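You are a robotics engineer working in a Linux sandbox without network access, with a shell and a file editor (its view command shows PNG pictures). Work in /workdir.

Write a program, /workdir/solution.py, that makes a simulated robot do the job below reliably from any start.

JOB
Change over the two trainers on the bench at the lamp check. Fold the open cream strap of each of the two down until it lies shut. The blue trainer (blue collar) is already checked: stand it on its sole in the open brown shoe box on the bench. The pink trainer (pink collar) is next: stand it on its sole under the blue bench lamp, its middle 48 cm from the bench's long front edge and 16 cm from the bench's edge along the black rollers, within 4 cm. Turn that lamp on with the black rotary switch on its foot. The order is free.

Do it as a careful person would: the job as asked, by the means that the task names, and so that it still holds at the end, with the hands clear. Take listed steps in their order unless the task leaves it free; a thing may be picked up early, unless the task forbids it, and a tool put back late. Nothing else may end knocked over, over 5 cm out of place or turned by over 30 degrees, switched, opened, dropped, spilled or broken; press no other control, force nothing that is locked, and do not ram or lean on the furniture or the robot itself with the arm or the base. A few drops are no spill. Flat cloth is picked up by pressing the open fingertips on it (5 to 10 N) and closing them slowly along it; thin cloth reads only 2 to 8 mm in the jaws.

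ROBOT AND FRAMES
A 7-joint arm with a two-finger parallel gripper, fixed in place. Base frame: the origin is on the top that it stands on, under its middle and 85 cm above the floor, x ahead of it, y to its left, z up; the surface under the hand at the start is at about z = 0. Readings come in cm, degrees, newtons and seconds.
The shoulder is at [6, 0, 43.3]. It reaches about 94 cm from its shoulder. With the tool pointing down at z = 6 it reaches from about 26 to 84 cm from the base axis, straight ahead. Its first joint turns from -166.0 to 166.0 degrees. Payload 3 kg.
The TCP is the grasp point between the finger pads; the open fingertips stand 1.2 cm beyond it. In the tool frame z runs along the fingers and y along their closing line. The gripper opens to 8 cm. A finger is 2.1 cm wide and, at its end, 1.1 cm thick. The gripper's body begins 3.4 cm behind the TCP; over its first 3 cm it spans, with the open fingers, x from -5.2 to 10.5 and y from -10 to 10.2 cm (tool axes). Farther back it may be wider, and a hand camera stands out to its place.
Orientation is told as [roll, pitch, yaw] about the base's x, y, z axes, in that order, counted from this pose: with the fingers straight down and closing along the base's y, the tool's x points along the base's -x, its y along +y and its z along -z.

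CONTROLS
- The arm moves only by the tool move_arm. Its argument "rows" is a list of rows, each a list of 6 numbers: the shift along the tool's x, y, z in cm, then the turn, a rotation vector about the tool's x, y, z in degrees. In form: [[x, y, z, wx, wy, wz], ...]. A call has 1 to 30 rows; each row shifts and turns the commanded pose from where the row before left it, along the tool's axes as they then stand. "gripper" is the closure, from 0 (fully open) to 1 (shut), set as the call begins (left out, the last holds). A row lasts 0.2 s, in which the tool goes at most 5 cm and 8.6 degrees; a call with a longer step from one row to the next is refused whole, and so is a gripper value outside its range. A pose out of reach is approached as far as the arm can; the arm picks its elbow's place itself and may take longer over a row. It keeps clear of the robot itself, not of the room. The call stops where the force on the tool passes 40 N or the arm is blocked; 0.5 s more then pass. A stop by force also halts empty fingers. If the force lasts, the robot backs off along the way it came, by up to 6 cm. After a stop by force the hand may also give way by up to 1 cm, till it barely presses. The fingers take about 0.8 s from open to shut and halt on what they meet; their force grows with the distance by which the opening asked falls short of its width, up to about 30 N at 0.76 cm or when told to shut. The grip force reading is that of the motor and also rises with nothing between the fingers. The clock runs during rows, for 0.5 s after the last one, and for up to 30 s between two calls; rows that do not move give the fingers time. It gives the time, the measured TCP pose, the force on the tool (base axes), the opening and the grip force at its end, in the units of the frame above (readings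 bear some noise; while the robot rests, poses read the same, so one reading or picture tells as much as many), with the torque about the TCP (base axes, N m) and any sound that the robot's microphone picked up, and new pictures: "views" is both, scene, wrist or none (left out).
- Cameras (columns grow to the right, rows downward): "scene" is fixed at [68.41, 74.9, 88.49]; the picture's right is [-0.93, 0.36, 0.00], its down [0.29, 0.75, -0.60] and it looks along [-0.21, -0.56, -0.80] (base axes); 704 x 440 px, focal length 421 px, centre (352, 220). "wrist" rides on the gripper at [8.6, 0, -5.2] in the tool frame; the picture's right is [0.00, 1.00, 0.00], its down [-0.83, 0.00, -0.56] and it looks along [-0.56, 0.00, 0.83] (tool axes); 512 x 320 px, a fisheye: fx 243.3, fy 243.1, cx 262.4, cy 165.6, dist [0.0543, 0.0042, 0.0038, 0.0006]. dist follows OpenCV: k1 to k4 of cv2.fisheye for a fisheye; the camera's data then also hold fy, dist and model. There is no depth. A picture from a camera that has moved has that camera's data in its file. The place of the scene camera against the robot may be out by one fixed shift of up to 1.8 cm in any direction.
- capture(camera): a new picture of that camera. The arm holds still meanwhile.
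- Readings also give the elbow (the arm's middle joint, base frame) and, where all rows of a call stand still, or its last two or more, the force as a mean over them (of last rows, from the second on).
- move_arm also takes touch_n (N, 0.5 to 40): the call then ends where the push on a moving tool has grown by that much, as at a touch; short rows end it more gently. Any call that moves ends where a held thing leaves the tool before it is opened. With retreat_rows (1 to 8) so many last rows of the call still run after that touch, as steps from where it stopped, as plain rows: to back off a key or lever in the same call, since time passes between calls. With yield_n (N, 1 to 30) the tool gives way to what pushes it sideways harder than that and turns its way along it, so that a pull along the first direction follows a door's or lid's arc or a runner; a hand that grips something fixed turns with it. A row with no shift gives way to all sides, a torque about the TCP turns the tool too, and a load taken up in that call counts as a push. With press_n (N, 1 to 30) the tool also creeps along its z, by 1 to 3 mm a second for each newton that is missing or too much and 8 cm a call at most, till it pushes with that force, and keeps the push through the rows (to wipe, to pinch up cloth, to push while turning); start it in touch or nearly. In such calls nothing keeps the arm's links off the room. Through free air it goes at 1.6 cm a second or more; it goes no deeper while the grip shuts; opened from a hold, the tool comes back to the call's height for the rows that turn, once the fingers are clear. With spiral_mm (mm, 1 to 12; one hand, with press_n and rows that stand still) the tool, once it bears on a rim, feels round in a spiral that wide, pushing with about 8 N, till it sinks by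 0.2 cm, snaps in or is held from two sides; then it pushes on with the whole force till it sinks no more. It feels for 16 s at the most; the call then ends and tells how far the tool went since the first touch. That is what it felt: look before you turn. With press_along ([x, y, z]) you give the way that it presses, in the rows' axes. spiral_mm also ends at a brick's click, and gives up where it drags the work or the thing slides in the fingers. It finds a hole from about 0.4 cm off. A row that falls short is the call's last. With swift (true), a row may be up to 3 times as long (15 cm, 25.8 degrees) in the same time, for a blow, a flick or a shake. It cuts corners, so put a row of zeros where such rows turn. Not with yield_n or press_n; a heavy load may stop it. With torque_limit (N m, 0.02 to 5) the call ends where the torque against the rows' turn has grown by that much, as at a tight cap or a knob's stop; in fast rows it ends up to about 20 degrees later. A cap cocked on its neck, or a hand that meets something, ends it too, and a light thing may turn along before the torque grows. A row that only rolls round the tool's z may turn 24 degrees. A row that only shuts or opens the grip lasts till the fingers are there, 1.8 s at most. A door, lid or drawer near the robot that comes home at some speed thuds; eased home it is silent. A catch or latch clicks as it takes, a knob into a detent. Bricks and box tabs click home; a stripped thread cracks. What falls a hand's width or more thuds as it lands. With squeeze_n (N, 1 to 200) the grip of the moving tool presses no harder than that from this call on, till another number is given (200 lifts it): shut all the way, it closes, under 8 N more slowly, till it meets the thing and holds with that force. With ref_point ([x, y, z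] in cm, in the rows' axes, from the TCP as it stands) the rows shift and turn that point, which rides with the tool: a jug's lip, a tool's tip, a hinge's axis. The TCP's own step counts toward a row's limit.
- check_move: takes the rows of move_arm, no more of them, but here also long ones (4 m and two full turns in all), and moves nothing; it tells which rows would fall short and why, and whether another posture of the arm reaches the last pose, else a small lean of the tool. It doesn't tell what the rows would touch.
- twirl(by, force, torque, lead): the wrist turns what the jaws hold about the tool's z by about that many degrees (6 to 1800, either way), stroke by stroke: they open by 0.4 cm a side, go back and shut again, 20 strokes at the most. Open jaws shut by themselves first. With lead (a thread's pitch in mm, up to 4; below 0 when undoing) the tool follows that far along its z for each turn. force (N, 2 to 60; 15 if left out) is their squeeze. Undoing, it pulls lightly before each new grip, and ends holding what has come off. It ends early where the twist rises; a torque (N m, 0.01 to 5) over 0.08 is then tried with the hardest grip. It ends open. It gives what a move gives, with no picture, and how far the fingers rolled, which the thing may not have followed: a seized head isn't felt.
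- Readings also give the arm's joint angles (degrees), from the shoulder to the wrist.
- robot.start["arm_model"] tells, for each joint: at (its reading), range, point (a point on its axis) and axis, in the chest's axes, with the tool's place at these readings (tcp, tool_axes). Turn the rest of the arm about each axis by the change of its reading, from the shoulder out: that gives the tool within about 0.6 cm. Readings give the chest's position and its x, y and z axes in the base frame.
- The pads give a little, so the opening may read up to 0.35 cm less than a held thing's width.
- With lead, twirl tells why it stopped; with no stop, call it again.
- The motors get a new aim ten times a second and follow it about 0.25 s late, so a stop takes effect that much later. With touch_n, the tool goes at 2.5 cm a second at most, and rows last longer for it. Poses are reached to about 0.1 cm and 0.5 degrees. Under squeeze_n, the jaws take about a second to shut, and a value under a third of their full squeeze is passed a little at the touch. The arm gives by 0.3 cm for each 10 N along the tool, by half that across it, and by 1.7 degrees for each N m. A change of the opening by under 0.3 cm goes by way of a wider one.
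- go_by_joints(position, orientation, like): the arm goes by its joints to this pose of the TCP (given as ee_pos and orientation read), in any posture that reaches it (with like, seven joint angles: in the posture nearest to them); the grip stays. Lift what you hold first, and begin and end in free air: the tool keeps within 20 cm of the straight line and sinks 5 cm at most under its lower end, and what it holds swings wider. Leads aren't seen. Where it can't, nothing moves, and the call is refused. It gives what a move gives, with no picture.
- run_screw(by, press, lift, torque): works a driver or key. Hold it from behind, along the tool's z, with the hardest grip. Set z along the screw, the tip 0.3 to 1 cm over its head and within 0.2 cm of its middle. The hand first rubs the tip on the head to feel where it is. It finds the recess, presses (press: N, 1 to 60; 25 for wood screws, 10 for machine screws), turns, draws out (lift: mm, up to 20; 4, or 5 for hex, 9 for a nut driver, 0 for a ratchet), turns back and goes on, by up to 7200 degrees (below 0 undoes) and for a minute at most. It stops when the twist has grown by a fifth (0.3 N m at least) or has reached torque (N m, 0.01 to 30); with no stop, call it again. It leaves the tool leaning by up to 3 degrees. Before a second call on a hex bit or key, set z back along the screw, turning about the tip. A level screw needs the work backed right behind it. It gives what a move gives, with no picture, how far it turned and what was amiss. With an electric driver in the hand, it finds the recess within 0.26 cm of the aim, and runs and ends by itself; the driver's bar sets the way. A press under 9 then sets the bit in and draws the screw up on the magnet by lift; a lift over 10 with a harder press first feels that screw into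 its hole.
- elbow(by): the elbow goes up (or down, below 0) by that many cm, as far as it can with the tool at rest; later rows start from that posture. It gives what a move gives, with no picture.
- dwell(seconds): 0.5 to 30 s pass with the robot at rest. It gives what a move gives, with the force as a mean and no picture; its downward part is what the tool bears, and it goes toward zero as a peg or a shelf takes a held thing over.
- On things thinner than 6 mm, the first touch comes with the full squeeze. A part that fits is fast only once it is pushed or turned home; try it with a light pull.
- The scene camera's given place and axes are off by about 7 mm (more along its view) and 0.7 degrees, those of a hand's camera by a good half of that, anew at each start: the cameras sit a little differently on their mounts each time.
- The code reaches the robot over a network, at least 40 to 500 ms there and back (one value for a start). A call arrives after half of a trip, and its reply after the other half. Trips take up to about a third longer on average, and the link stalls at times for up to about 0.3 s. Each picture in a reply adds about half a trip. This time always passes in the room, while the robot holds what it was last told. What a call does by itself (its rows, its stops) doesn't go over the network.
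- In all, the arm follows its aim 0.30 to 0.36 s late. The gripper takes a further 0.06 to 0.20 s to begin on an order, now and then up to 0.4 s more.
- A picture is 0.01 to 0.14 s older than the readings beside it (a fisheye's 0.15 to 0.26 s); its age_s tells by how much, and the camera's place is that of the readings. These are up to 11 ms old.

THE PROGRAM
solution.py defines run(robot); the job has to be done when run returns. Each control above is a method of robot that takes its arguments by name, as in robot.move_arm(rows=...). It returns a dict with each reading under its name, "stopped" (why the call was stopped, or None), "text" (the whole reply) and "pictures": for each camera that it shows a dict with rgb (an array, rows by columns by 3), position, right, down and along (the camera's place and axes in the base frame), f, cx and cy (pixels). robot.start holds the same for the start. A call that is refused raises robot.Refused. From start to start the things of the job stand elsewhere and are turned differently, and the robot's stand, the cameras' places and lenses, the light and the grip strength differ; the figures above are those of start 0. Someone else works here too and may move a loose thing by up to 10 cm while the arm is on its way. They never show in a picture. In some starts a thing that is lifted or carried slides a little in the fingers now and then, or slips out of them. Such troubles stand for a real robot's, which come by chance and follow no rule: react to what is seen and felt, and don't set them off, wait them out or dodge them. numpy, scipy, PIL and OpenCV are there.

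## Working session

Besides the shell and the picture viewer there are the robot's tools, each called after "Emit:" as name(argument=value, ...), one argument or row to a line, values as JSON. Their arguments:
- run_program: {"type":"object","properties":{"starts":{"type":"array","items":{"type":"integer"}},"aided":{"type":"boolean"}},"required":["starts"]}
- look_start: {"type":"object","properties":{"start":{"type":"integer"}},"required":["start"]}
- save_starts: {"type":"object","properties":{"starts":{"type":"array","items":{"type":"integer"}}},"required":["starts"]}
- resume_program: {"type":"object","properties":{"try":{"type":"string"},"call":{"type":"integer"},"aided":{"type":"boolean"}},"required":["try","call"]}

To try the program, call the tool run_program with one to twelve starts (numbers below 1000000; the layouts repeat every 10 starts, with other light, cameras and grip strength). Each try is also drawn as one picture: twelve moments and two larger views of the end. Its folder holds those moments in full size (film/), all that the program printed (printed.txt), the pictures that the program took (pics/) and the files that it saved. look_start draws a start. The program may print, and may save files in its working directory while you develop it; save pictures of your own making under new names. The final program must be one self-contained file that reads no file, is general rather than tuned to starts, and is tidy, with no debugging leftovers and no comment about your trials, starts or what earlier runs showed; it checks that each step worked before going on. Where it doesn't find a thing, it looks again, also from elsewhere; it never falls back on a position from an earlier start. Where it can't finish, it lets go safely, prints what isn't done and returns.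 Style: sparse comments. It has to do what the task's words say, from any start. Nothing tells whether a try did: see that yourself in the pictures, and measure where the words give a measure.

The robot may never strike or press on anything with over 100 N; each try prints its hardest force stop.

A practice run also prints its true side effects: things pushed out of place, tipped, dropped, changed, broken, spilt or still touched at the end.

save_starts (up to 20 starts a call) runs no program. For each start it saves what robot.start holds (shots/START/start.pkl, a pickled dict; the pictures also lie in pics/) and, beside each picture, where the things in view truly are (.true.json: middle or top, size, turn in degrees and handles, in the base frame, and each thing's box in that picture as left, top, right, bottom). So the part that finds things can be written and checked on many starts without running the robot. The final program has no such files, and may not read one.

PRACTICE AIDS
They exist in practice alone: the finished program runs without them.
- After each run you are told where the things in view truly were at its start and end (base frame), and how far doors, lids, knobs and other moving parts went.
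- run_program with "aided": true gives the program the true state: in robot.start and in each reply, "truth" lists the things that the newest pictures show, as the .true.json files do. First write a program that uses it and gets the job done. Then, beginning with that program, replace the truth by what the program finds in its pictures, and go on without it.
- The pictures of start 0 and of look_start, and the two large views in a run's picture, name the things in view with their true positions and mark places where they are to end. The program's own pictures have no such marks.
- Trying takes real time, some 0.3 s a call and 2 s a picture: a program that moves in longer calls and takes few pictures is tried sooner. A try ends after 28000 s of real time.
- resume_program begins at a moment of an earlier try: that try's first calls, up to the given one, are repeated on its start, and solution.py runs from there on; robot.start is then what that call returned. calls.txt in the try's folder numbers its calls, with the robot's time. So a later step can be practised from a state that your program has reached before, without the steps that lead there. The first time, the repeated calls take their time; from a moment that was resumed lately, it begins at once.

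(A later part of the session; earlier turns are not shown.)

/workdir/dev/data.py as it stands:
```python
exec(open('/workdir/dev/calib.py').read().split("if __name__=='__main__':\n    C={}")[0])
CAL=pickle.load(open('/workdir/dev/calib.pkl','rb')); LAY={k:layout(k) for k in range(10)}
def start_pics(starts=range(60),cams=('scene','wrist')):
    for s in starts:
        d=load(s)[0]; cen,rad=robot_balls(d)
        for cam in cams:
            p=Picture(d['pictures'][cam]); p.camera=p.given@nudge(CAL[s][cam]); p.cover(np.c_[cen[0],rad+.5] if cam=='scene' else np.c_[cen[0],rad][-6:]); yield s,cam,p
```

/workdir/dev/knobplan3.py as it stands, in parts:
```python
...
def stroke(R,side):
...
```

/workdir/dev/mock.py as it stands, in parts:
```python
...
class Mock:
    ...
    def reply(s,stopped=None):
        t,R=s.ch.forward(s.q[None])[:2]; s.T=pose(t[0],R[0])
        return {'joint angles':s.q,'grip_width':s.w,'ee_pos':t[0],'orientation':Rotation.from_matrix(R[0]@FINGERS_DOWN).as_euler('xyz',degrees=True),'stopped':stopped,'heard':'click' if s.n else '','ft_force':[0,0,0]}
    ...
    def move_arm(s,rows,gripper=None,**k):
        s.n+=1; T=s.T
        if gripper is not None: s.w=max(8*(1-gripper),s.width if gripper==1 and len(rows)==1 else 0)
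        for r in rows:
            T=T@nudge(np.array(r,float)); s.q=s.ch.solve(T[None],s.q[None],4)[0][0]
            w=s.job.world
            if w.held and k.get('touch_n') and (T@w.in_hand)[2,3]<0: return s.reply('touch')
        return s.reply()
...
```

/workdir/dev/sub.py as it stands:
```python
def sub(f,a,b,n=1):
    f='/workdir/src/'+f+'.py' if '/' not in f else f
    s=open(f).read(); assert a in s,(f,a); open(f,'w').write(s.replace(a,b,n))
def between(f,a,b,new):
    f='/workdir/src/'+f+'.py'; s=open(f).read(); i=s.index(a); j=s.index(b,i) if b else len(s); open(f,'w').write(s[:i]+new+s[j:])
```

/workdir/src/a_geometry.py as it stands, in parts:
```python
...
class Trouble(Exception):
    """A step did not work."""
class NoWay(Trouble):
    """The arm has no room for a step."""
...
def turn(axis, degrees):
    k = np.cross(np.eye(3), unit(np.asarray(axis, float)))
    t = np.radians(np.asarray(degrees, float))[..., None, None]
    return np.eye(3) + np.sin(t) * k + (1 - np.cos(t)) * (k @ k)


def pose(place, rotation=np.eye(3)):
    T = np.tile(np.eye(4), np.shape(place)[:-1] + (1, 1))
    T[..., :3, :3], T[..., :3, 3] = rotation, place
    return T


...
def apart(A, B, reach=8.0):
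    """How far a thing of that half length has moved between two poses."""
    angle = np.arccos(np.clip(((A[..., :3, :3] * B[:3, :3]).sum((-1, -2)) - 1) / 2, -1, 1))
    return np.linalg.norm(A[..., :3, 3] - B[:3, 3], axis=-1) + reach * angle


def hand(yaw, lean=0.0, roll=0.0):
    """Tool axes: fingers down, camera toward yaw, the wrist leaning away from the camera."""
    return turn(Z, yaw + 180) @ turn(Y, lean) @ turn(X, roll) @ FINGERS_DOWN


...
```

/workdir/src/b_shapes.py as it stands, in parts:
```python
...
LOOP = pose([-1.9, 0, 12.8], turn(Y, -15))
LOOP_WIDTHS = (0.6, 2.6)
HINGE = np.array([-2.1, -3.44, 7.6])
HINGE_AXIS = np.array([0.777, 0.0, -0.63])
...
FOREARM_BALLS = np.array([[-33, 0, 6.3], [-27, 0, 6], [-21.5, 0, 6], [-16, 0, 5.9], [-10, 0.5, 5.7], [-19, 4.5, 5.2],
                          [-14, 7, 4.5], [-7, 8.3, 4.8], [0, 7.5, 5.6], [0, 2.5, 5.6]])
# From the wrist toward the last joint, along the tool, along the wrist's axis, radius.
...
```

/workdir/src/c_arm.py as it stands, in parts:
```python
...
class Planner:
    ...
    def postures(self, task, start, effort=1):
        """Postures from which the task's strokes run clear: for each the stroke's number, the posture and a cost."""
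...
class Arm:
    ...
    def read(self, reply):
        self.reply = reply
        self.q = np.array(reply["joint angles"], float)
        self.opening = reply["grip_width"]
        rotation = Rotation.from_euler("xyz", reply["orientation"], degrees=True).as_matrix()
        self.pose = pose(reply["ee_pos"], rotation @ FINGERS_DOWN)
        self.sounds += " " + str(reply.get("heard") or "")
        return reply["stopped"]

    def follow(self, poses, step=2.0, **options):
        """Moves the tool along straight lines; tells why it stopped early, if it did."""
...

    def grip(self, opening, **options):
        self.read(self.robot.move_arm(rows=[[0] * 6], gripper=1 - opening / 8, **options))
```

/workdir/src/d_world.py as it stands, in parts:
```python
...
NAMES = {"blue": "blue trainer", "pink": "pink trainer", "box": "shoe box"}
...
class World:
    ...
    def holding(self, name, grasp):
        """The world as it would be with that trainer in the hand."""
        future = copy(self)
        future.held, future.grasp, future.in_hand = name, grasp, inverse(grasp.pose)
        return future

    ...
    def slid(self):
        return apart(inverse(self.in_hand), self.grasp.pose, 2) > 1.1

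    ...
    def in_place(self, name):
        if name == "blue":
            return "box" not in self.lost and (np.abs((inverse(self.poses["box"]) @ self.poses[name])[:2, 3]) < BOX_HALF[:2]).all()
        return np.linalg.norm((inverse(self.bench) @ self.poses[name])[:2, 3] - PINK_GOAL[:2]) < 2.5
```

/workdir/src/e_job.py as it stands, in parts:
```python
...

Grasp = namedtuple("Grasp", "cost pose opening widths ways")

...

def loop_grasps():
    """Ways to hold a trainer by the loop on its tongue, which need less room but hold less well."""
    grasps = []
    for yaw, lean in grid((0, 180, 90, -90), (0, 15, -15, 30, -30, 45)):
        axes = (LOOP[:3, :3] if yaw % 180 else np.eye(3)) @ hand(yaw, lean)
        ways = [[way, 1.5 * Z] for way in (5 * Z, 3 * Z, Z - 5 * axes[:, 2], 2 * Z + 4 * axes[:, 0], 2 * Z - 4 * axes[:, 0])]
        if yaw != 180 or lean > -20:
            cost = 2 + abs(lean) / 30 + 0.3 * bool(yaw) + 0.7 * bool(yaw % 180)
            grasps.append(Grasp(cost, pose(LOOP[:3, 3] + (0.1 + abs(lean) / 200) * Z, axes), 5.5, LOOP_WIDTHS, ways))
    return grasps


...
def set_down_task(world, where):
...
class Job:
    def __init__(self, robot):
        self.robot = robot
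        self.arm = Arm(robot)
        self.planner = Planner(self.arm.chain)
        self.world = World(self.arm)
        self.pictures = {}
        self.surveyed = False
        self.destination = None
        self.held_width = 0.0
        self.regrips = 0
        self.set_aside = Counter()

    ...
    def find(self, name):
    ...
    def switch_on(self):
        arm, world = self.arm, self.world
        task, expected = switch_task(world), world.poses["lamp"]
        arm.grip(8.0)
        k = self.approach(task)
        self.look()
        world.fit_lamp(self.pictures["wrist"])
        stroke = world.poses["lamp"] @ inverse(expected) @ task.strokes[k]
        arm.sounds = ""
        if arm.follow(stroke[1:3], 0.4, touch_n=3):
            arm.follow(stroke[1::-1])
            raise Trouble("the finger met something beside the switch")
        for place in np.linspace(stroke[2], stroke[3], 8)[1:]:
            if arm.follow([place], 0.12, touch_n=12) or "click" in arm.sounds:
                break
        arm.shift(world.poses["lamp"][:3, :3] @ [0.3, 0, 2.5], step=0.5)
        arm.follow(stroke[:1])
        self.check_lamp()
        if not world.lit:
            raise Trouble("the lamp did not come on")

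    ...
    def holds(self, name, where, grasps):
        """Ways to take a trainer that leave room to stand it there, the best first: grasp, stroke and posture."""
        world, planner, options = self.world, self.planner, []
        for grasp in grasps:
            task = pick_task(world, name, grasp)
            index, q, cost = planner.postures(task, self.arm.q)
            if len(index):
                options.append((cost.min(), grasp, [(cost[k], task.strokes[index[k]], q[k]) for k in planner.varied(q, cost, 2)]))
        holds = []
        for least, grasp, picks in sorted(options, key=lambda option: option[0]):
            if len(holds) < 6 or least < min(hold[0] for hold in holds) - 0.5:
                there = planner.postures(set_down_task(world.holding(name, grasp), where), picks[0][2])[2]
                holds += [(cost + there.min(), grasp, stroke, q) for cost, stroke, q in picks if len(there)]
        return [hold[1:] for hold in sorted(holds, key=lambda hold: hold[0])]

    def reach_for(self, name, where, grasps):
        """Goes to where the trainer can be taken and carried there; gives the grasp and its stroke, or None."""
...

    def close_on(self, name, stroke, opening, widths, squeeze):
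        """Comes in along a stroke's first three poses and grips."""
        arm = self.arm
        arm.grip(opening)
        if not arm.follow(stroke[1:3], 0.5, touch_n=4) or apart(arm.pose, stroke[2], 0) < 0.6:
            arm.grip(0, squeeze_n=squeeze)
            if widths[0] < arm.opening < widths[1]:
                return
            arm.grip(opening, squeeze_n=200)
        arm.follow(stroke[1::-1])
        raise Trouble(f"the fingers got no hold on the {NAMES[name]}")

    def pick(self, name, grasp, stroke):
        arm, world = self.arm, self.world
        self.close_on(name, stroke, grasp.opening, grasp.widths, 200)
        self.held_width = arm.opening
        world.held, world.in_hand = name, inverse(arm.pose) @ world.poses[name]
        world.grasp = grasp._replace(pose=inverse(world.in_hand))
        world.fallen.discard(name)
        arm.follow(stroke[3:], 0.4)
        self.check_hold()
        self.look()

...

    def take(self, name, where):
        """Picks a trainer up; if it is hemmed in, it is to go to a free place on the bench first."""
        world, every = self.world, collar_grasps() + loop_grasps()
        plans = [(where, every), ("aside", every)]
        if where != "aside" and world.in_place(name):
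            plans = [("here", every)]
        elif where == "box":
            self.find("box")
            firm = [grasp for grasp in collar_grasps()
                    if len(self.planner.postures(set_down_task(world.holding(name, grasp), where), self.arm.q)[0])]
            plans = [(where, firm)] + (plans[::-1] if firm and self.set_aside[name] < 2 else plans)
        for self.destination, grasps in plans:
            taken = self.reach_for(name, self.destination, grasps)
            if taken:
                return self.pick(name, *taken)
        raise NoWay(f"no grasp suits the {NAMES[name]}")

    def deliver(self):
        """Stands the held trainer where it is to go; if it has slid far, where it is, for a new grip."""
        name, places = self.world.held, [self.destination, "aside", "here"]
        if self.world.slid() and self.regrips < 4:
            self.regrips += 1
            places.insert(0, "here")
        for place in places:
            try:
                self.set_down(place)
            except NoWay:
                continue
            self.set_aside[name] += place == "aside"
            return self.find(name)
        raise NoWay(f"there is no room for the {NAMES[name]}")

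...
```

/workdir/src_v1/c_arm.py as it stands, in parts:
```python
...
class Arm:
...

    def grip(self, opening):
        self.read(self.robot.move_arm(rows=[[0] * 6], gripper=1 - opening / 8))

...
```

```bash
cd /workdir && cat src/d_see.py; cat dev/mock.py; cat dev/sub.py; cat dev/build; cat dev/spy.py
```

```text
# ---------------------------------------------------------------- seeing

def colour_maps(rgb):
    logs = np.log(cv2.GaussianBlur(rgb.astype(np.float32), (0, 0), 0.6) + 8)
    light = logs.mean(2)
    red, yellow = logs[..., 0] - logs[..., 1], logs[..., 1] - logs[..., 2]
    grey = (np.hypot(red, yellow) < 0.3) & (light > 4.2) & (logs.max(2) < 5.5)
    if grey.mean() > 0.02:
        red, yellow = red - np.median(red[grey]), yellow - np.median(yellow[grey])

    def over(value, low, high):
        return np.clip((value - low) / (high - low), 0, 1)

    return np.stack([1.3 * light, -1.3 * light,
                     over(yellow, 0.12, 0.3) * over(red, 0.03, 0.12) * over(red - yellow, 0.15, 0.0) * over(yellow - red, 0.8, 0.55),
                     over(-red, 0.08, 0.4),
                     over(yellow, 0.5, 1.0),
                     over(-red - yellow, 0.15, 0.45) * over(-yellow, 0, 0.08),
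                     over(red, 0.12, 0.33) * over(red - yellow, 0.03, 0.18) * over(red, 1.1, 0.8),
                     over(-yellow, 0.12, 0.22) * over(red, -0.1, -0.04) * over(light, 3.6, 4.0)])


def facing(spots, eye):
    """How much each spot counts as seen from the eye, which is given in the spots' frame."""
    ways = unit(eye - spots["place"])
    front, back = (np.einsum("...ni,ni->...n", ways, spots[key]) for key in ("normal", "behind"))
    return np.clip(5 * front - 0.4, 0, 1) * (back <= 0)


class Picture:
    def __init__(self, data, error=np.zeros(6)):
        self.data = data
        self.given = pose(data["position"], np.column_stack([data["right"], data["down"], data["along"]]))
        self.camera = self.given @ nudge(error)
        self.maps = colour_maps(data["rgb"])
        self.free = np.zeros(self.maps.shape[1:], np.uint8)
        self.free[1:-1, 1:-1] = 1

    def pixels(self, points):
        """Where points, given in the camera's frame, appear."""
        x, y, z = np.moveaxis(points, -1, 0)
        data = self.data
        if "dist" in data:
            r = np.hypot(x, y) + 1e-6
            angle = np.arctan2(r, z)
            scale = angle * np.polyval(np.float32([*data["dist"][::-1], 1]), angle * angle) / r
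        else:
            scale = 1 / np.maximum(z, 0.1)
        return np.stack([data["f"] * scale * x + data["cx"], data.get("fy", data["f"]) * scale * y + data["cy"]], -1)

    def cover(self, balls):
        """Leaves out the parts of the picture that these balls hide."""
        for centre, radius in zip(moved(inverse(self.camera), balls[:, :3]), balls[:, 3]):
            distance = np.linalg.norm(centre)
            if centre[2] > 0 and distance > 2 * radius:
                middle = np.clip(self.pixels(centre), -5000, 5000)
                cv2.circle(self.free, middle.astype(int).tolist(), int(self.data["f"] * radius / distance), 0, -1)

    def cells(self, uv):
        height, width = self.free.shape
        return np.clip(uv[..., 1] + 0.5, 0, height - 1).astype(np.int32) * width + \
            np.clip(uv[..., 0] + 0.5, 0, width - 1).astype(np.int32)

    def contrast(self, spots, poses, width):
        """For each pose of a thing and each spot: how well the border shows there, and how much the spot counts."""
        T = (inverse(self.camera) @ np.asarray(poses)).astype(np.float32)
        offset = spots["side"] * np.minimum(spots["width"], width)[:, None]
        rotation, place = T[:, :3, :3].transpose(0, 2, 1), T[:, None, :3, 3]
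        inner, outer = (self.cells(self.pixels((spots["place"] + way * offset) @ rotation + place)) for way in (1, -1))
        first = spots["colour"] * self.free.size
        step = self.maps.take(first + inner) - self.maps.take(first + outer)
        weight = facing(spots, -place @ T[:, :3, :3]) * self.free.take(inner) * self.free.take(outer)
        return np.clip(step, -0.5, 1), weight

    def match(self, spots, poses, width):
        """For each pose: the contrast of the spots in view, summed, and their number."""
        parts = [self.contrast(spots, poses[i:i + 2000], width) for i in range(0, len(poses), 2000)]
        return np.hstack([[(step * weight).sum(1), weight.sum(1)] for step, weight in parts])

    def shows(self, colour, points):
        """Whether that colour lies at or near each point."""
        near = cv2.dilate(self.maps[colour], np.ones((15, 15), np.uint8))
        return (near * self.free).take(self.cells(self.pixels(moved(inverse(self.camera), points)))) > 0.5

    def borders(self, spots, T, reach):
        """Seeks each spot's border within reach: the pixel where it is, the way across it and its weight."""
        T = inverse(self.camera) @ T
        points = moved(T, spots["place"])
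        uv = self.pixels(points)
        side = self.pixels(moved(T, spots["place"] + 0.1 * spots["side"])) - uv
        along = self.pixels(moved(T, spots["place"] + 0.1 * np.cross(spots["side"], spots["normal"]))) - uv
        across = unit(along[:, ::-1] * [1, -1] + 1e-9)
        across *= np.sign((across * side).sum(1, keepdims=True))
        distance = np.linalg.norm(points, axis=1)
        steps = np.linspace(-1, 1, 21) * np.maximum(3.0, reach * self.data["f"] / distance)[:, None]
        line = uv[:, None] + steps[..., None] * across[:, None]
        values = map_coordinates(self.maps, [np.repeat(spots["colour"], 21), *line.reshape(-1, 2).T[::-1]], order=1)
        rise = np.maximum(0, np.diff(values.reshape(-1, 21))) * np.hanning(22)[1:-1]
        middle = (rise ** 3 * (steps[:, 1:] + steps[:, :-1]) / 2).sum(1) / ((rise ** 3).sum(1) + 1e-9)
        weight = facing(spots, inverse(T)[:3, 3]) * self.free.take(self.cells(line[:, 4:-4])).min(1)
        sharp = np.lib.stride_tricks.sliding_window_view(rise, 5, 1).sum(2).max(1)
        return uv + middle[:, None] * across, across, weight * np.clip(sharp / 0.4, 0, 1) ** 2


def fit(views, doubt, reaches):
    """Finds the numbers x that put borders where the pictures show them.

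    Each view is a picture, spots and a function of x that gives their thing's pose; doubt is how large x may be.
    """
    doubt = np.asarray(doubt, float)
    x = np.zeros(len(doubt))
    for reach in reaches:
        found = [picture.borders(spots, where(x), reach) for picture, spots, where in views]

        def misses(x):
            return np.concatenate([
                ((picture.pixels(moved(inverse(picture.camera) @ where(x), spots["place"])) - uv) * across).sum(1)
                for (picture, spots, where), (uv, across, _) in zip(views, found)])

        weight = np.concatenate([w for _, _, w in found])
        miss = misses(x)
        J = np.column_stack([(misses(x + 0.01 * d) - miss) / 0.01 for d in np.diag(doubt)])
        step, noise = np.zeros(len(x)), 0.5 + 1.5 * reach
        for _ in range(5):
            w = weight / (1 + ((miss + J @ step) / noise) ** 2) / (2 * noise) ** 2
            step = -np.linalg.solve(J.T @ (w[:, None] * J) + np.eye(len(x)), J.T @ (w * miss) + x / doubt)
        x = x + step * doubt
    return x


def likeness(pictures, spots, poses, width=0.5, wary=0.12):
    """Near 1 where a thing at that pose explains the pictures, near 0 where it does not or is out of view."""
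    total, count = sum(picture.match(spots, poses, width) for picture in pictures)
    return total / (count + wary * len(spots))


def peaks(poses, scores, number, reach):
    scores = scores.copy()
    for _ in range(min(number, len(poses))):
        best = poses[scores.argmax()]
        scores[apart(poses, best, reach) < 0.6 * reach] = -1
        yield best


def settle(picture, spots, guess, doubt, pivot=np.eye(4)):
    """The likeness and pose of the best fit near a guess; it shifts and turns at the pivot."""
    def where(x):
        return guess @ pivot @ nudge(x) @ inverse(pivot)

    T = where(fit([(picture, spots, where)], doubt, (1.6, 1.0, 0.6, 0.4)))
    return likeness([picture], spots, [T])[0], T


def search(picture, spots, poses, doubt, pivot=np.eye(4)):
    if not len(poses):
        return 0.0, None
    guesses = peaks(poses, likeness([picture], spots[::2], poses, 1.3), 4, 6)
    return max((settle(picture, spots, guess, doubt, pivot) for guess in guesses), key=lambda found: found[0])


exec(open('/workdir/dev/data.py').read())
exec(compile(open('/workdir/src/e_job.py').read(),'e_job','exec'))
import time
class Mock:
    class Refused(Exception): pass
    def __init__(s,start):
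        s.start=start; s.ch=Chain(start); s.q=np.array(start['joint angles'],float); s.w=8; s.n=0; s.swings=0; s.least=9; s.notes=[]
        s.start=dict(start,**s.reply())
    def reply(s,stopped=None):
        t,R=s.ch.forward(s.q[None])[:2]; s.T=pose(t[0],R[0])
        return {'joint angles':s.q,'grip_width':s.w,'ee_pos':t[0],'orientation':Rotation.from_matrix(R[0]@FINGERS_DOWN).as_euler('xyz',degrees=True),'stopped':stopped,'heard':'click' if s.n else '','ft_force':[0,0,0]}
    def go_by_joints(s,position,orientation,like): s.q=np.array(like); s.swings+=1; return s.reply()
    def dwell(s,seconds): return s.reply()
    def move_arm(s,rows,gripper=None,**k):
        s.n+=1; T=s.T
        if gripper is not None: s.w=max(8*(1-gripper),s.width if gripper==1 and len(rows)==1 else 0)
        for r in rows:
            T=T@nudge(np.array(r,float)); s.q=s.ch.solve(T[None],s.q[None],4)[0][0]
            w=s.job.world
            if w.held and k.get('touch_n') and (T@w.in_hand)[2,3]<0: return s.reply('touch')
        return s.reply()
def mock(s,blue,pink,box):
    r=Mock(load(s)[0]); j=Job(r); r.job=j; w=j.world; B=truebench(s); r.width=0
    w.bench=B; w.poses=dict(lamp=B@pose(LAMP_FOOT),blue=blue,pink=pink,box=box)
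    j.capture=lambda:{}; j.pictures={'wrist':None}; w.find_bench=lambda p:True; w.fit_lamp=lambda p:None; w.fit_hold=lambda p:w.poses.update({w.held:footing(j.arm.pose@w.in_hand)})
    def update(p): w.lost=set(); return {n:'wrist' for n in COLOURS}
    w.update=update; w.strap_likeness=lambda *a:1; w.glow=lambda p:1
    def timed(o,name):
        f=getattr(o,name)
        def g(*a):
            t=time.process_time(); n=r.swings; held=w.held
            if name=='pick': r.width=np.mean(a[1].widths); r.notes.append('G%.0f/%.0f,%.0f,%.0f'%(r.width,*(a[1].pose[:3,2]*10)[:2],a[1].pose[0,0]))
            try: return f(*a)
            finally:
                b=inverse(B)@w.poses[held] if held else None
                r.notes.append(f"{name[:4]}{'>'+a[0]+'(%.0f,%.0f,%.0f)'%(*b[:2,3],heading(b)) if name=='set_down' else ''} {time.process_time()-t:.0f}s/{r.swings-n}")
        setattr(o,name,g)
    for n in('survey','fold','switch_on','reach_for','pick','set_down','stand_up'): timed(j,n)
    f=j.planner.route
    def route(*a):
        o=f(*a)
        if o is None: r.notes.append('NOROUTE')
        return o
    j.planner.route=route
    globals()['print']=lambda *a:r.notes.append('!!'+str(a[0]))
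    t=time.process_time()
    try: j.work()
    except Trouble as e: r.notes.append('FAIL '+str(e))
    del globals()['print']
    print(s,'OK' if not j.steps() else 'UNDONE',f'{time.process_time()-t:.0f}s/{r.swings}',' '.join(r.notes),flush=True)
    return j
if __name__=='__main__':
  for s in map(int,sys.argv[2:]):
    L={n:T for _,T,n in LAY[s%10]}
    if sys.argv[1]=='r':
        g=np.random.default_rng(s); B=truebench(s)
        while True:
            P=[g.uniform([-24,-56,0],[-6,-32,360]),g.uniform([-24,-22,0],[-8,-7,360]),g.uniform([12,-15,0],[19.5,-8,180])]; b,p,x=[B@level(*v) for v in P]
            ball=lambda T:(riding_balls(T,TRAINER_BALLS)[None,:,:3],TRAINER_BALLS[:,3])
            if gaps(*ball(b),np.vstack([placed(p,TRAINER+OPEN_STRAP),placed(x,BOX),placed(B,BENCH[4:])])).min()>1.5 and gaps(*ball(p),placed(x,BOX)).min()>1.5: break
        print(*[v.round() for v in P],end=' '); mock(s%60,b,p,x)
    else: mock(s,L[BLUE],L[PINK],L[BROWN])
def sub(f,a,b,n=1):
    f='/workdir/src/'+f+'.py' if '/' not in f else f
    s=open(f).read(); assert a in s,(f,a); open(f,'w').write(s.replace(a,b,n))
def between(f,a,b,new):
    f='/workdir/src/'+f+'.py'; s=open(f).read(); i=s.index(a); j=s.index(b,i) if b else len(s); open(f,'w').write(s[:i]+new+s[j:])
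#!/bin/bash
cd /workdir; cat src/a_geometry.py src/b_shapes.py src/c_arm.py src/d_look.py src/d_see.py src/d_world.py src/e_job.py "$@" > solution.py; python -m pyflakes solution.py 2>/dev/null; python -c "import ast;ast.parse(open('solution.py').read())"
import pickle, time, builtins
def log(*a): builtins.print(*a,file=open('log.txt','a'))
def print(*a): builtins.print(*a); log('!!',*a)
np.set_printoptions(precision=1,suppress=True,linewidth=200)
class Spy:
    def __init__(s,robot):
        s.r=robot; s.start=robot.start; s.Refused=robot.Refused; s.truth=robot.start.get('truth'); s.n=0; s.rec=[]; s.last=robot.start
    def __getattr__(s,name):
        def call(**k):
            try: o=getattr(s.r,name)(**k)
            except s.Refused as e:
                log('   REFUSED',name,e); raise
            s.n+=1; s.truth=o.get('truth',s.truth)
            if 'ee_pos' in o: s.last=o
            w=JOB.world
            for c,p in o.get('pictures',{}).items(): s.rec.append(dict(n=s.n,cam=c,pic=p,truth=s.truth,ee=s.last['ee_pos'],ori=s.last['orientation'],w=s.last['grip_width'],q=s.last['joint angles'],
                 state=dict(poses=dict(w.poses),held=w.held,in_hand=w.in_hand,bench=w.bench,errors=dict(w.errors),shut=set(w.shut),lost=set(w.lost),sides=Counter(w.sides),fallen=set(w.fallen))))
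            if name!='capture': log(f"   {s.n} {o.get('t')} {name[:4]} n{len(k.get('rows',[]))} {moved(inverse(w.bench),o['ee_pos']) if w.bench is not None else o['ee_pos']} F{o.get('ft_force')} w{o.get('grip_width')} {o.get('heard','')} {(o['stopped'] or '')[:90]}")
            return o
        return call
def traced(cls,name):
    f=getattr(cls,name)
    def g(self,*a):
        log(name.upper(),*[x for x in a if isinstance(x,str)]); t=time.process_time(); r=f(self,*a)
        if name=='reach_for': log('  grasp',r and (r[0].pose[:3,3],r[0].pose[:3,2],r[0].widths),'cpu%.0f'%(time.process_time()-t))
        return r
    setattr(cls,name,g)
for n in('survey','find','fold','switch_on','check_lamp','reach_for','pick','set_down','inspect','stand_up'): traced(Job,n)
_update=World.update
def update(w,pictures):
    seen=_update(w,pictures); line='  look'
    for n in COLOURS:
        if n not in w.poses: continue
        T=w.arm.pose@w.in_hand if n==w.held else w.poses[n]@resting(w.sides[n]); b=inverse(w.bench)@T
        line+=f" | {n} {'HELD' if n==w.held else seen.get(n,'-')} {b[:3,3]} {heading(b):.0f} t{tilt(b):.0f}"
        if n in seen: line+=' s%.2f'%likeness([pictures[seen[n]]],w.look_of(n,w.sides[n]),[w.poses[n]])[0]
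        C=[t for t in SPY.truth or [] if t['name']==('box' if n=='box' else 'left trainer')]
        if C:
            m=moved(T,[0,0,.4 if n=='box' else 6.6]); t=min(C,key=lambda t:np.linalg.norm(m-t.get('centre',t.get('top')))); e=np.linalg.norm(m-t.get('centre',t.get('top')))
            line+=f" E{e:.1f}/{wrap(2*(heading(T)-t['yaw']))/2:.0f}/t{t.get('tilt',0)}"
    log(line); return seen
World.update=update
_run=run
_init=Job.__init__
def init(j,r):
    global JOB
    _init(j,r); JOB=j
Job.__init__=init
def run(robot):
    global SPY
    SPY=Spy(robot)
    try: _run(SPY)
    finally:
        log('cpu',time.process_time()); pickle.dump(SPY.rec,open('rec.pkl','wb'))
```

```bash
cd /workdir && cat dev/brief; grep -E "HELD|grasp|SET_DOWN|!!" 026_start22/log.txt | sed -E 's/\| (pink|box|blue) (wrist|scene|-)[^|]*//g' | cut -c1-150 | head -70
```

```text
#!/bin/bash
# short log: no plain swings, looks reduced to blue/pink
/workdir/dev/lg $1 400 | grep -v "go_b n0 .* w[0-9.]* *$" | sed -E 's/ \| box (scene|-).*//; s/ \| (blue|pink) (scene|-)[^|]*//g; s/array//g; s/ +/ /g; s/ -?0\. ?\]/]/g' | cut -c1-${2:-190}grep: 026_start22/log.txt: No such file or directory
```

```bash
cd /workdir && for s in 31 32 33 34 38 24 21 23; do echo == $s; grep -E "HELD|grasp|SET_DOWN|!!" 026_start$s/log.txt | sed -E 's/\| (pink|box|blue) (wrist|scene|-)[^|]*//g' | cut -c1-150 | head -30; done
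```

```text
== 31
== 32
== 33
== 34
== 38
== 24
== 21
== 23grep: 026_start31/log.txt: No such file or directory
grep: 026_start32/log.txt: No such file or directory
grep: 026_start33/log.txt: No such file or directory
grep: 026_start34/log.txt: No such file or directory
grep: 026_start38/log.txt: No such file or directory
grep: 026_start24/log.txt: No such file or directory
grep: 026_start21/log.txt: No such file or directory
grep: 026_start23/log.txt: No such file or directory
```

```bash
cd /workdir && cat dev/lg; ls; ls -d */*start22* 
```

```text
#!/bin/bash
cat /workdir/runs/$1*/log.txt | sed 's/stopped in row/s/; s/the force on the tool changed by as much as was asked[^|]*/touch /' | cut -c1-${2:-170}
dev
pics
runs
shots
solution.py
src
src_v1
start0
viz
runs/019_start22
runs/026_start22
```

```bash
cd /workdir/runs && for s in 22 29 31 32 33 34 38 24 21 23; do echo == $s; grep -E "HELD|grasp|SET_DOWN|!!" 026_start$s/log.txt | sed -E 's/\| (pink|box|blue) (wrist|scene|-)[^|]*//g; s/array//g; s/ +/ /g' | cut -c1-110 | head -18; done
```

```text
== 22
 grasp (([-6. , 0. , 9.1]), ([ 0.2, -0. , -1. ]), (4.8, 6.6)) cpu13
 look | blue HELD [-18.5 -47.3 1.2] -23 t8 E0.4/-1/t7 
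SET_DOWN aside
 look | blue HELD [-18.4 -38.1 4.1] -149 t2 E0.2/-0/t1 
 grasp (([-6. , 0. , 9.1]), ([ 0.2, -0. , -1. ]), (4.8, 6.6)) cpu3
 look | blue HELD [-17. -37.7 1.2] -150 t5 E0.3/0/t8 
SET_DOWN box
SET_DOWN aside
 look | blue HELD [-18. -38. 4.] -149 t0 E0.3/1/t3 
 grasp (([-6. , 0. , 9.1]), ([ 0.2, -0. , -1. ]), (4.8, 6.6)) cpu3
 look | blue HELD [-17.4 -37.6 1.2] -150 t5 E0.3/0/t8 
SET_DOWN box
SET_DOWN aside
 look | blue HELD [-17.8 -38. 3.9] -149 t1 E0.3/1/t3 
 grasp (([-6. , 0. , 9.1]), ([ 0.2, -0. , -1. ]), (4.8, 6.6)) cpu3
 look | blue HELD [-17.4 -37.6 1.3] -150 t4 E0.3/-0/t7 
SET_DOWN box
SET_DOWN aside
== 29
 grasp None cpu0
 grasp (([-1.9, 0. , 13. ]), ([-0.3, 0. , -1. ]), (0.6, 2.6)) cpu4
 look | blue HELD [-13.1 -40.9 1.3] 76 t2 E0.5/0/t1 
SET_DOWN aside
 look | blue HELD [-13.9 -29.9 4.1] 120 t1 E0.4/0/t1 
 grasp (([-7.3, 0. , 9.2]), ([-0.2, 0. , -1. ]), (4.8, 6.6)) cpu2
 look | blue HELD [-13.5 -31.3 -0. ] 119 t2 E0.3/0/t0 
SET_DOWN here
 look | blue HELD [-13. -32.3 0.8] 119 t7 E0.2/0/t6 
!! the blue trainer slipped out of the fingers
!! the blue trainer was not where it had been
 grasp None cpu0
 grasp (([-1.9, 0. , 13.1]), ([-0.7, 0. , -0.7]), (0.6, 2.6)) cpu5
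 look | blue HELD [-17.2 -38.7 2.1] 118 t8 E0.6/-0/t1 
SET_DOWN aside
 look | blue HELD [-14.1 -29.8 4.3] 121 t1 E0.9/1/t8 
!! the blue trainer met something on its way down
 look | blue HELD [-14.2 -29.4 3.8] 120 t3 E1.1/0/t8 
== 31
 grasp None cpu0
 grasp (([-1.9, 0. , 13.1]), ([ 0.2, 0.5, -0.8]), (0.6, 2.6)) cpu4
 look | blue HELD [-14.7 -44.2 1.3] 144 t0 E0.3/-0/t1 
SET_DOWN aside
 look | blue HELD [ -6.1 -34.2 3.9] -89 t1 E0.2/1/t1 
 grasp (([-6.8, 0. , 8.7]), ([ 0., 0., -1.]), (4.8, 6.6)) cpu5
 look | blue HELD [ -5.9 -33.8 1.5] -91 t1 E0.0/-0/t0 
SET_DOWN box
 look | blue HELD [ 15.3 -14.7 17.3] -23 t0 E0.1/-0/t0 
 grasp (([-6. , 0. , 9.1]), ([ 0.2, -0. , -1. ]), (4.8, 6.6)) cpu10
 look | pink HELD [-19.9 -24.7 1.1] 117 t3 E0.2/0/t5 
SET_DOWN lamp
 look | pink HELD [-15.8 -47.7 3.6] -135 t4 E0.8/-1/t10 
== 32
 grasp (([-1.9, 0. , 13.1]), ([ 0.2, -0.7, -0.7]), (0.6, 2.6)) cpu10
 look | blue HELD [-16.6 -48. 1.6] -22 t1 E0.3/-1/t2 
SET_DOWN aside
 look | blue HELD [-13.9 -38. 4. ] -60 t0 E0.3/-2/t2 
 grasp (([-5.2, 0. , 9.6]), ([ 0.3, -0. , -1. ]), (4.8, 6.6)) cpu3
 look | blue HELD [-13.7 -37.8 2. ] -60 t3 E0.4/-0/t1 
SET_DOWN box
 look | blue HELD [ 18.6 -16.1 17.3] -28 t1 E0.4/0/t3 
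 grasp (([-6. , 0. , 9.1]), ([ 0.2, -0. , -1. ]), (4.8, 6.6)) cpu9
 look | pink HELD [-12.2 -17.1 1.3] 111 t1 E0.1/-0/t3 
SET_DOWN lamp
 look | pink HELD [-15.9 -48. 4. ] -136 t1 E0.3/-0/t3 
== 33
 grasp (([-6. , 0. , 9.1]), ([ 0.2, -0. , -1. ]), (4.8, 6.6)) cpu8
 look | blue HELD [-16. -46.2 1. ] -17 t10 E0.4/-1/t8 
SET_DOWN aside
 look | blue HELD [-13.9 -34. 3.8] -150 t2 E0.4/-1/t2 
 grasp (([-6. , 0. , 9.1]), ([ 0.2, -0. , -1. ]), (4.8, 6.6)) cpu4
 look | blue HELD [-13.6 -34.2 1. ] -150 t5 E0.4/-0/t7 
SET_DOWN box
 look | blue HELD [ 17.1 -13.6 17.3] -56 t2 E0.2/0/t4 
!! the lamp did not come on
 grasp (([-6. , 0. , 9.1]), ([ 0.2, -0. , -1. ]), (4.8, 6.6)) cpu9
 look | pink HELD [-23.4 -15. 1. ] 178 t5 E0.4/-1/t8 
SET_DOWN lamp
 look | pink HELD [-16. -48. 3.6] -135 t1 E0.5/-0/t6 
== 34
 grasp None cpu0
 grasp (([-1.9, 0. , 13.1]), ([ 0.2, 0.7, -0.7]), (0.6, 2.6)) cpu4
 look | blue HELD [-13.4 -52.5 1.2] -180 t2 E0.4/0/t2 
SET_DOWN aside
 look | blue HELD [-13.8 -37.8 3.9] 151 t1 E0.4/2/t3 
 grasp (([-6. , 0. , 9.1]), ([ 0.2, -0. , -1. ]), (4.8, 6.6)) cpu4
 look | blue HELD [-13.6 -38.3 1.3] 149 t4 E0.5/0/t7 
SET_DOWN box
SET_DOWN aside
 look | blue HELD [-10. -38. 3.8] -120 t1 E0.4/-0/t4 
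 grasp (([-6. , 0. , 9.1]), ([ 0.2, -0. , -1. ]), (4.8, 6.6)) cpu3
 look | blue HELD [ -9.2 -37. 1.3] -120 t4 E0.4/-1/t7 
SET_DOWN box
 look | blue HELD [ 16.6 -14.8 17.2] -17 t1 E0.3/1/t3 
 grasp (([-6. , 0. , 9.1]), ([ 0.2, -0. , -1. ]), (4.8, 6.6)) cpu10
 look | pink HELD [-14.1 -17.6 1.1] 61 t4 E0.3/0/t7 
SET_DOWN lamp
 look | pink HELD [-15.9 -47.9 3.9] -166 t1 E0.3/-1/t4 
== 38
 grasp (([-6. , 0. , 9.1]), ([ 0.2, -0. , -1. ]), (4.8, 6.6)) cpu3
 look | blue HELD [-11.3 -35.5 1.5] -168 t0 E0.1/-1/t1 
SET_DOWN box
 look | blue HELD [ 12.6 -13.1 17.2] -0 t1 E0.2/-0/t2 
 grasp (([-1.9, 0. , 13. ]), ([ 0.3, 0.3, -0.9]), (0.6, 2.6)) cpu9
 look | pink HELD [-8.6 -9.2 1.7] -80 t1 E0.2/0/t1 
SET_DOWN lamp
 look | pink HELD [-16.3 -47.8 4. ] -135 t1 E0.2/0/t2 
== 24
!! the arm was stopped on its way
 grasp None cpu0
 grasp (([-1.9, 0. , 13.1]), ([ 0.2, 0.7, -0.7]), (0.6, 2.6)) cpu6
 look | blue HELD [-13.2 -52.3 1.5] -179 t1 E0.3/0/t1 
SET_DOWN aside
 look | blue HELD [-14.1 -33.6 4. ] -180 t2 E0.4/0/t1 
 grasp (([-6. , 0. , 9.1]), ([ 0.2, -0. , -1. ]), (4.8, 6.6)) cpu4
 look | blue HELD [-14. -34.2 1.4] 179 t1 E0.0/-1/t1 
SET_DOWN box
 look | blue HELD [ 16.5 -15.1 16.7] -162 t7 E0.3/-0/t10 
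 look | blue HELD [ 15.9 -14.4 17.4] -174 t0 E0.3/-0/t4 
 grasp (([-6. , 0. , 9.1]), ([ 0.2, -0. , -1. ]), (4.8, 6.6)) cpu10
 look | pink HELD [-14.4 -17. 1.3] 61 t4 E0.4/-0/t6 
SET_DOWN lamp
 look | pink HELD [-16. -47.8 3.9] -165 t0 E0.2/-0/t3 
== 21
 grasp None cpu0
 grasp (([-1.9, 0. , 13.1]), ([ 0.2, 0.5, -0.8]), (0.6, 2.6)) cpu5
 look | blue HELD [-14.2 -44.3 1.8] 142 t0 E0.4/-2/t1 
SET_DOWN aside
 look | blue HELD [-14. -37.8 4.2] -149 t1 E0.5/-1/t3 
 grasp (([-5.2, 0. , 9.6]), ([ 0.3, -0. , -1. ]), (4.8, 6.6)) cpu2
 look | blue HELD [-13.1 -37.4 1.1] -150 t8 E0.3/-1/t8 
SET_DOWN box
 look | blue HELD [ 15.7 -15.1 17.4] -23 t1 E0.3/-1/t1 
 grasp (([-1.9, 0. , 13. ]), ([ 0.3, 0.3, -0.9]), (0.6, 2.6)) cpu10
 look | pink HELD [-12.7 -17.4 1.8] 116 t1 E0.2/0/t1 
SET_DOWN lamp
 look | pink HELD [-16.2 -47.8 3.9] -135 t1 E0.2/0/t3 
== 23
!! the blue trainer was not where it had been
 grasp (([-6. , 0. , 9.1]), ([ 0.2, -0. , -1. ]), (4.8, 6.6)) cpu10
 look | blue HELD [-15.2 -56. 1.5] -15 t2 E0.2/0/t1 
SET_DOWN aside
 look | blue HELD [ -9.9 -33.7 3.8] -120 t2 E0.2/-1/t1 
 grasp (([-6. , 0. , 9.1]), ([ 0.2, -0. , -1. ]), (4.8, 6.6)) cpu4
 look | blue HELD [ -9.5 -33.7 1.6] -120 t3 E0.2/-1/t2 
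SET_DOWN box
 look | blue HELD [ 16.9 -13. 17. ] -57 t3 E0.2/-2/t4 
 grasp (([-6. , 0. , 9.1]), ([ 0.2, -0. , -1. ]), (4.8, 6.6)) cpu7
 look | pink HELD [-16.3 -12.1 1. ] 178 t6 E0.3/-0/t8 
SET_DOWN lamp
 look | pink HELD [-16.1 -47.9 4.1] -135 t0 E0.3/-0/t2 
```

```bash
cd /workdir && for s in 38 33 22 31 21; do echo == $s; dev/lg 026_start$s 150 | sed -n '/SWITCH_ON/,/CHECK_LAMP/p' | grep move | head -24; done
```

```text
== 38
   61 120.2 move n1 [-14.   -8.1  21.6] F[0.5, -0.8, -0.9] w7.97  
   70 140.8 move n19 [-14.9 -65.8   4. ] F[-0.2, 0.9, 0.2] w7.97  
   71 142.3 move n3 [-15.2 -65.7   3.9] F[0.0, 0.3, 0.2] w7.97  
   72 144.0 move n4 [-15.5 -65.7   4.1] F[0.7, 0.3, 1.2] w7.97  
   73 145.8 move n4 [-15.9 -65.8   4. ] F[0.2, -0.2, 0.6] w7.97  
   74 147.6 move n5 [-16.3 -65.7   4. ] F[1.7, 3.3, 5.6] w7.97  
   75 148.9 move n4 [-16.6 -65.6   3.9] F[0.1, 0.1, 1.4] w7.96 click s 3: the force on the tool passed its limit at 40 N (the readings are from af
   76 151.0 move n6 [-16.4 -65.7   6.5] F[-0.6, -0.3, -0.4] w8.01  
   77 152.5 move n3 [-14.8 -61.6   8.9] F[0.7, 0.7, 0.5] w8.01  
== 33
   91 214.6 move n1 [-22.6  -9.6  21.6] F[0.8, 0.0, 0.7] w8.01  
   103 244.3 move n19 [-14.4 -65.6   4.1] F[0.6, -0.2, 0.3] w8.01  
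   104 246.1 move n3 [-14.8 -65.8   4.1] F[-0.1, 0.3, 0.1] w8.01  
   105 247.9 move n3 [-15.2 -65.5   4.2] F[-0.1, -0.6, 0.6] w8.01  
   106 249.7 move n3 [-15.4 -65.5   4.3] F[2.0, 2.5, 0.6] w7.98  
   107 251.8 move n5 [-15.6 -65.7   4.2] F[1.7, -0.6, -0.8] w7.98  s 5: touch 
   108 254.2 move n6 [-15.3 -65.7   6.6] F[0.5, -0.7, 0.6] w7.98  
   109 256.0 move n3 [-14.1 -61.7   9.2] F[0.0, 0.1, -0.3] w7.98  
   121 278.1 move n1 [-16.  -37.2  20. ] F[0.3, 0.4, 0.4] w7.98  
   128 295.5 move n19 [-14.5 -65.6   4.2] F[0.5, 0.6, -1.0] w7.98  
   129 297.3 move n3 [-14.9 -65.6   4.1] F[0.0, 0.0, 0.5] w7.98  
   130 299.3 move n4 [-15.2 -65.7   4.1] F[1.8, 1.6, 1.3] w7.99  
   131 301.3 move n4 [-15.4 -65.6   4.2] F[2.7, 1.7, -1.0] w7.97  
   132 303.5 move n5 [-16.2 -65.7   4.2] F[1.9, 0.0, 0.8] w7.98 click 
   133 305.9 move n6 [-15.9 -65.7   6.7] F[-0.2, 0.7, -0.2] w7.98  
   134 307.7 move n3 [-14.6 -61.7   9.2] F[0.0, 0.3, 0.6] w7.98  
== 22
   162 280.8 move n1 [-12.6 -13.3  21.4] F[-0.7, 0.3, -0.9] w7.97  
   170 303.2 move n20 [-11.8 -66.3   4.1] F[0.3, 0.9, 1.5] w7.96  s 20: touch 
   171 305.1 move n5 [-11.8 -62.2   8.9] F[0.0, -0.8, 0.7] w7.97  
   174 307.2 move n1 [-11.8 -62.2   8.9] F[-0.1, -0.1, 0.3] w7.97  
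   178 315.5 move n19 [-13.  -65.9   4.6] F[-0.7, 0.0, 0.6] w7.97  
   179 317.2 move n4 [-13.4 -65.8   4.5] F[-0.1, -0.2, 0.6] w7.97  
   180 318.9 move n4 [-13.8 -65.8   4.5] F[0.2, -0.4, -0.4] w7.97  
   181 320.4 move n3 [-14.1 -65.8   4.6] F[1.6, 1.3, 0.6] w7.97  
   182 322.0 move n4 [-14.6 -65.9   4.5] F[-1.1, -0.9, -0.3] w7.97 click 
   183 324.2 move n6 [-14.3 -65.9   7. ] F[-1.0, 0.2, 0.1] w7.97  
   184 325.6 move n3 [-12.9 -61.8   9.6] F[-0.2, -0.4, -0.6] w7.97  
== 31
   98 166.2 move n1 [-15.3 -22.6  21.6] F[0.4, -0.4, 0.3] w7.97  
   105 179.6 move n19 [-11.8 -65.4   4.2] F[-0.1, 0.1, -0.1] w7.97  
   106 181.1 move n4 [-12.3 -65.3   4.3] F[-0.5, 0.0, 0.1] w7.97  
   107 182.4 move n3 [-12.5 -65.4   4.3] F[-0.4, 0.0, 0.9] w7.97  
   108 183.9 move n4 [-12.8 -65.4   4.3] F[3.3, 1.7, 0.7] w7.98  
   109 185.4 move n4 [-13.3 -65.3   4.4] F[0.4, 0.8, 2.9] w8.01 click 
   110 187.3 move n6 [-13.  -65.3   6.8] F[0.6, 0.0, -0.1] w7.96  
   111 188.6 move n3 [-11.9 -61.5   9.2] F[0.6, -0.7, -0.2] w7.96  
== 21
   104 183.8 move n1 [-13.4 -13.8  21.4] F[0.4, 0.5, -0.3] w7.99  
   112 199.3 move n19 [-14.2 -65.6   4. ] F[0.3, 0.3, -0.5] w7.99  
   113 200.6 move n3 [-14.5 -65.5   4.1] F[0.3, 0.5, 0.8] w7.99  
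   114 202.2 move n4 [-14.9 -65.5   4. ] F[-0.3, 0.1, 0.2] w7.99  
   115 203.5 move n3 [-15.  -65.5   4. ] F[4.1, 5.7, 0.1] w7.99  
   116 205.5 move n6 [-15.8 -65.5   4. ] F[0.6, 1.3, 1.2] w7.95 click 
   117 207.5 move n6 [-15.5 -65.5   6.5] F[-1.0, 0.7, 0.2] w7.98  
   118 208.8 move n3 [-14.3 -61.5   9.1] F[-0.4, 0.4, 0.1] w7.98  
```

```bash
cd /workdir && cat > /tmp/ed.py <<'EOF'
exec(open('/workdir/dev/sub.py').read())
sub('b_shapes','[-14, 7, 4.5], [-7, 8.3, 4.8], [0, 7.5, 5.6], [0, 2.5, 5.6]','[-14, 7, 4.5], [-7, 8.4, 5], [0, 8.1, 6.3], [0, 2.5, 5.6]')
between('e_job','Grasp = namedtuple','def loop_grasps','''Grasp = namedtuple("Grasp", "part cost pose sag opening widths ways")


def collar_grasps():
    """Ways to hold a trainer across its collar, in the trainer's frame; its toe may then sag by some degrees."""
    ways = [[way, [0, 0, 3.3]] for way in ([0, 0, 7], [-4, 0, 6.5], [3.5, 0, 6.5], [0, 6, 4.5], [0, -6, 4.5], [-7, 0, 5], [0, 0, 13])]
    return [Grasp("collar", cost, pose([x, 0, z], hand(0, lean)), sag, 8.0, (4.8, 6.6), ways)
            for cost, x, z, lean, sag in ((0, -6, 9.1, 9, 6), (0.6, -6.8, 8.7, 0, 11), (0.6, -5.2, 9.6, 18, 8))]


def sagged(grasp):
    return grasp._replace(pose=pose(grasp.pose[:3, 3], turn(Y, -grasp.sag) @ grasp.pose[:3, :3]))


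''')
sub('e_job','''which need less room but hold less well."""''','''which need less room."""''')
sub('e_job','''            cost = 2 + abs(lean) / 30 + 0.3 * bool(yaw) + 0.7 * bool(yaw % 180)
            grasps.append(Grasp(cost, pose(LOOP[:3, 3] + (0.1 + abs(lean) / 200) * Z, axes), 5.5, LOOP_WIDTHS, ways))''',
'''            cost = 1.5 + (lean / 30) ** 2 + 0.3 * bool(yaw) + 0.7 * bool(yaw % 180)
            grasps.append(Grasp("loop", cost, pose(LOOP[:3, 3] + (0.1 + abs(lean) / 200) * Z, axes), 0, 5.5, (0.6, 2.6), ways))''')
sub('b_shapes','LOOP_WIDTHS = (0.6, 2.6)\n','')
sub('e_job','self.set_aside = Counter()','self.gripped = Counter()')
sub('e_job','''                there = planner.postures(set_down_task(world.holding(name, grasp), where), picks[0][2])[2]
                holds +=''','''                for hold in [grasp, sagged(grasp)][:1 + bool(grasp.sag)]:
                    there = planner.postures(set_down_task(world.holding(name, hold), where), picks[0][2])[2]
                    if not len(there):
                        break
                holds +=''')
between('e_job','    def take(self','    def deliver','''    def take(self, name, where):
        """Picks a trainer up; if it is hemmed in, it is to go to a free place on the bench first."""
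        places = [where, "aside"]
        if where != "aside" and self.world.in_place(name):
            places = ["here"]
        elif where == "box":
            self.find("box")
        grasps = [grasp._replace(cost=grasp.cost + 1.5 * self.gripped[name, grasp.part])
                  for grasp in collar_grasps() + loop_grasps()]
        for self.destination in places:
            taken = self.reach_for(name, self.destination, grasps)
            if taken:
                return self.pick(name, *taken)
        raise NoWay(f"no grasp suits the {NAMES[name]}")

''')
sub('e_job','''            self.set_aside[name] += place == "aside"\n''','')
sub('e_job','''        self.close_on(name, stroke, grasp.opening, grasp.widths, 200)
''','''        self.gripped[name, grasp.part] += 1
        self.close_on(name, stroke, grasp)
''')
between('e_job','    def close_on','    def pick(','''    def close_on(self, name, stroke, grasp):
        """Comes in along a stroke's first three poses and grips."""
        arm = self.arm
        arm.grip(grasp.opening)
        if not arm.follow(stroke[1:3], 0.5, touch_n=4) or apart(arm.pose, stroke[2], 0) < 0.6:
            arm.grip(0)
            if grasp.widths[0] < arm.opening < grasp.widths[1]:
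                return
            arm.grip(grasp.opening)
        arm.follow(stroke[1::-1])
        raise Trouble(f"the fingers got no hold on the {NAMES[name]}")

''')
sub('c_arm','''    def grip(self, opening, **options):
        self.read(self.robot.move_arm(rows=[[0] * 6], gripper=1 - opening / 8, **options))''','''    def grip(self, opening):
        self.read(self.robot.move_arm(rows=[[0] * 6], gripper=1 - opening / 8))''')
sub('c_arm','''        self.opening = reply["grip_width"]\n''','''        self.opening, self.force = reply["grip_width"], np.linalg.norm(reply["ft_force"])\n''')
sub('d_world','self.grasp.pose, 2) > 1.1','self.grasp.pose, 1) > 1.1')
sub('e_job','''        for place in np.linspace(stroke[2], stroke[3], 8)[1:]:
            if arm.follow([place], 0.12, touch_n=12) or "click" in arm.sounds:
                break''','''        for place in np.linspace(stroke[2], stroke[3], 13)[1:]:
            arm.follow([place], 0.07, touch_n=10)
            if "click" in arm.sounds or arm.force > 10:
                break''')
EOF
python /tmp/ed.py; grep -n "squeeze" src/*.py; dev/build dev/spy.py; export OMP_NUM_THREADS=1; (python dev/mock.py l 0 1 2 3 4 > /tmp/m1.txt 2>&1 &  python dev/mock.py l 5 6 7 8 9 > /tmp/m2.txt 2>&1; wait); cut -c1-600 /tmp/m1.txt /tmp/m2.txt
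```

```text
0 OK 30s/42 surv 1s/2 fold 3s/2 reac 4s/4 G6/2,-0,1 pick 0s/0 set_>box(19,-8,-3) 1s/4 fold 3s/3 swit 3s/8 reac 9s/3 G6/2,-0,1 pick 0s/0 set_>lamp(-16,-48,-135) 0s/2
1 OK 30s/46 surv 1s/2 fold 3s/2 NOROUTE reac 4s/5 G2/2,3,0 pick 0s/0 set_>box(16,-15,-47) 1s/5 fold 3s/4 swit 3s/9 reac 7s/2 G2/2,5,-0 pick 0s/0 set_>lamp(-16,-48,-180) 1s/2
2 OK 35s/56 surv 1s/4 fold 4s/7 reac 6s/5 G2/2,-5,-0 pick 0s/0 set_>box(19,-14,-4) 1s/5 fold 3s/4 swit 4s/7 reac 10s/4 G6/2,-0,1 pick 0s/0 set_>lamp(-16,-48,-135) 1s/4
3 OK 54s/52 surv 3s/3 reac 7s/4 G2/2,-3,0 pick 0s/0 set_>aside(-10,-26,30) 1s/2 fold 11s/9 fold 3s/1 reac 8s/4 G6/0,0,1 pick 0s/0 set_>box(17,-13,-56) 1s/4 fold 4s/2 NOROUTE swit 9s/10 reac 10s/4 G6/2,-0,1 pick 0s/0 set_>lamp(-16,-48,-135) 0s/2
4 OK 51s/55 surv 0s/1 NOROUTE NOROUTE reac 3s/5 G2/2,3,0 pick 0s/0 set_>aside(-10,-38,-120) 0s/1 fold 14s/8 fold 2s/2 NOROUTE reac 9s/4 G6/2,-0,1 pick 0s/0 set_>box(17,-14,-18) 1s/6 fold 3s/4 swit 3s/10 reac 10s/4 G6/2,-0,1 pick 0s/0 set_>lamp(-16,-48,-150) 1s/3
5 OK 29s/37 surv 0s/1 fold 1s/2 reac 6s/3 G6/2,-0,1 pick 0s/0 set_>box(19,-9,8) 1s/4 fold 3s/2 swit 3s/8 reac 9s/4 G6/2,-0,1 pick 0s/0 set_>lamp(-16,-48,-120) 0s/1
6 OK 37s/36 surv 0s/1 fold 3s/2 reac 6s/2 G2/3,-0,1 pick 0s/0 set_>box(15,-15,-112) 1s/6 fold 3s/3 NOROUTE swit 7s/10 reac 10s/2 G6/2,-0,1 pick 0s/0 set_>lamp(-16,-48,-120) 0s/2
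7 OK 35s/47 surv 0s/1 fold 3s/3 reac 4s/6 G2/-5,0,1 pick 0s/0 set_>box(17,-10,-166) 1s/5 fold 3s/5 NOROUTE swit 8s/6 reac 10s/4 G6/2,-0,1 pick 0s/0 set_>lamp(-16,-48,-105) 1s/3
8 OK 31s/40 surv 2s/2 fold 1s/2 reac 7s/3 G6/2,-0,1 pick 0s/0 set_>box(12,-13,0) 1s/6 fold 1s/1 swit 4s/7 reac 6s/2 G2/2,3,0 pick 0s/0 set_>lamp(-16,-48,-150) 1s/2
9 OK 32s/54 surv 2s/4 fold 2s/2 reac 5s/6 G2/-3,0,1 pick 0s/0 set_>box(16,-14,55) 2s/8 fold 1s/2 swit 4s/11 reac 9s/4 G6/2,-0,1 pick 0s/0 set_>lamp(-16,-48,-120) 1s/4
```

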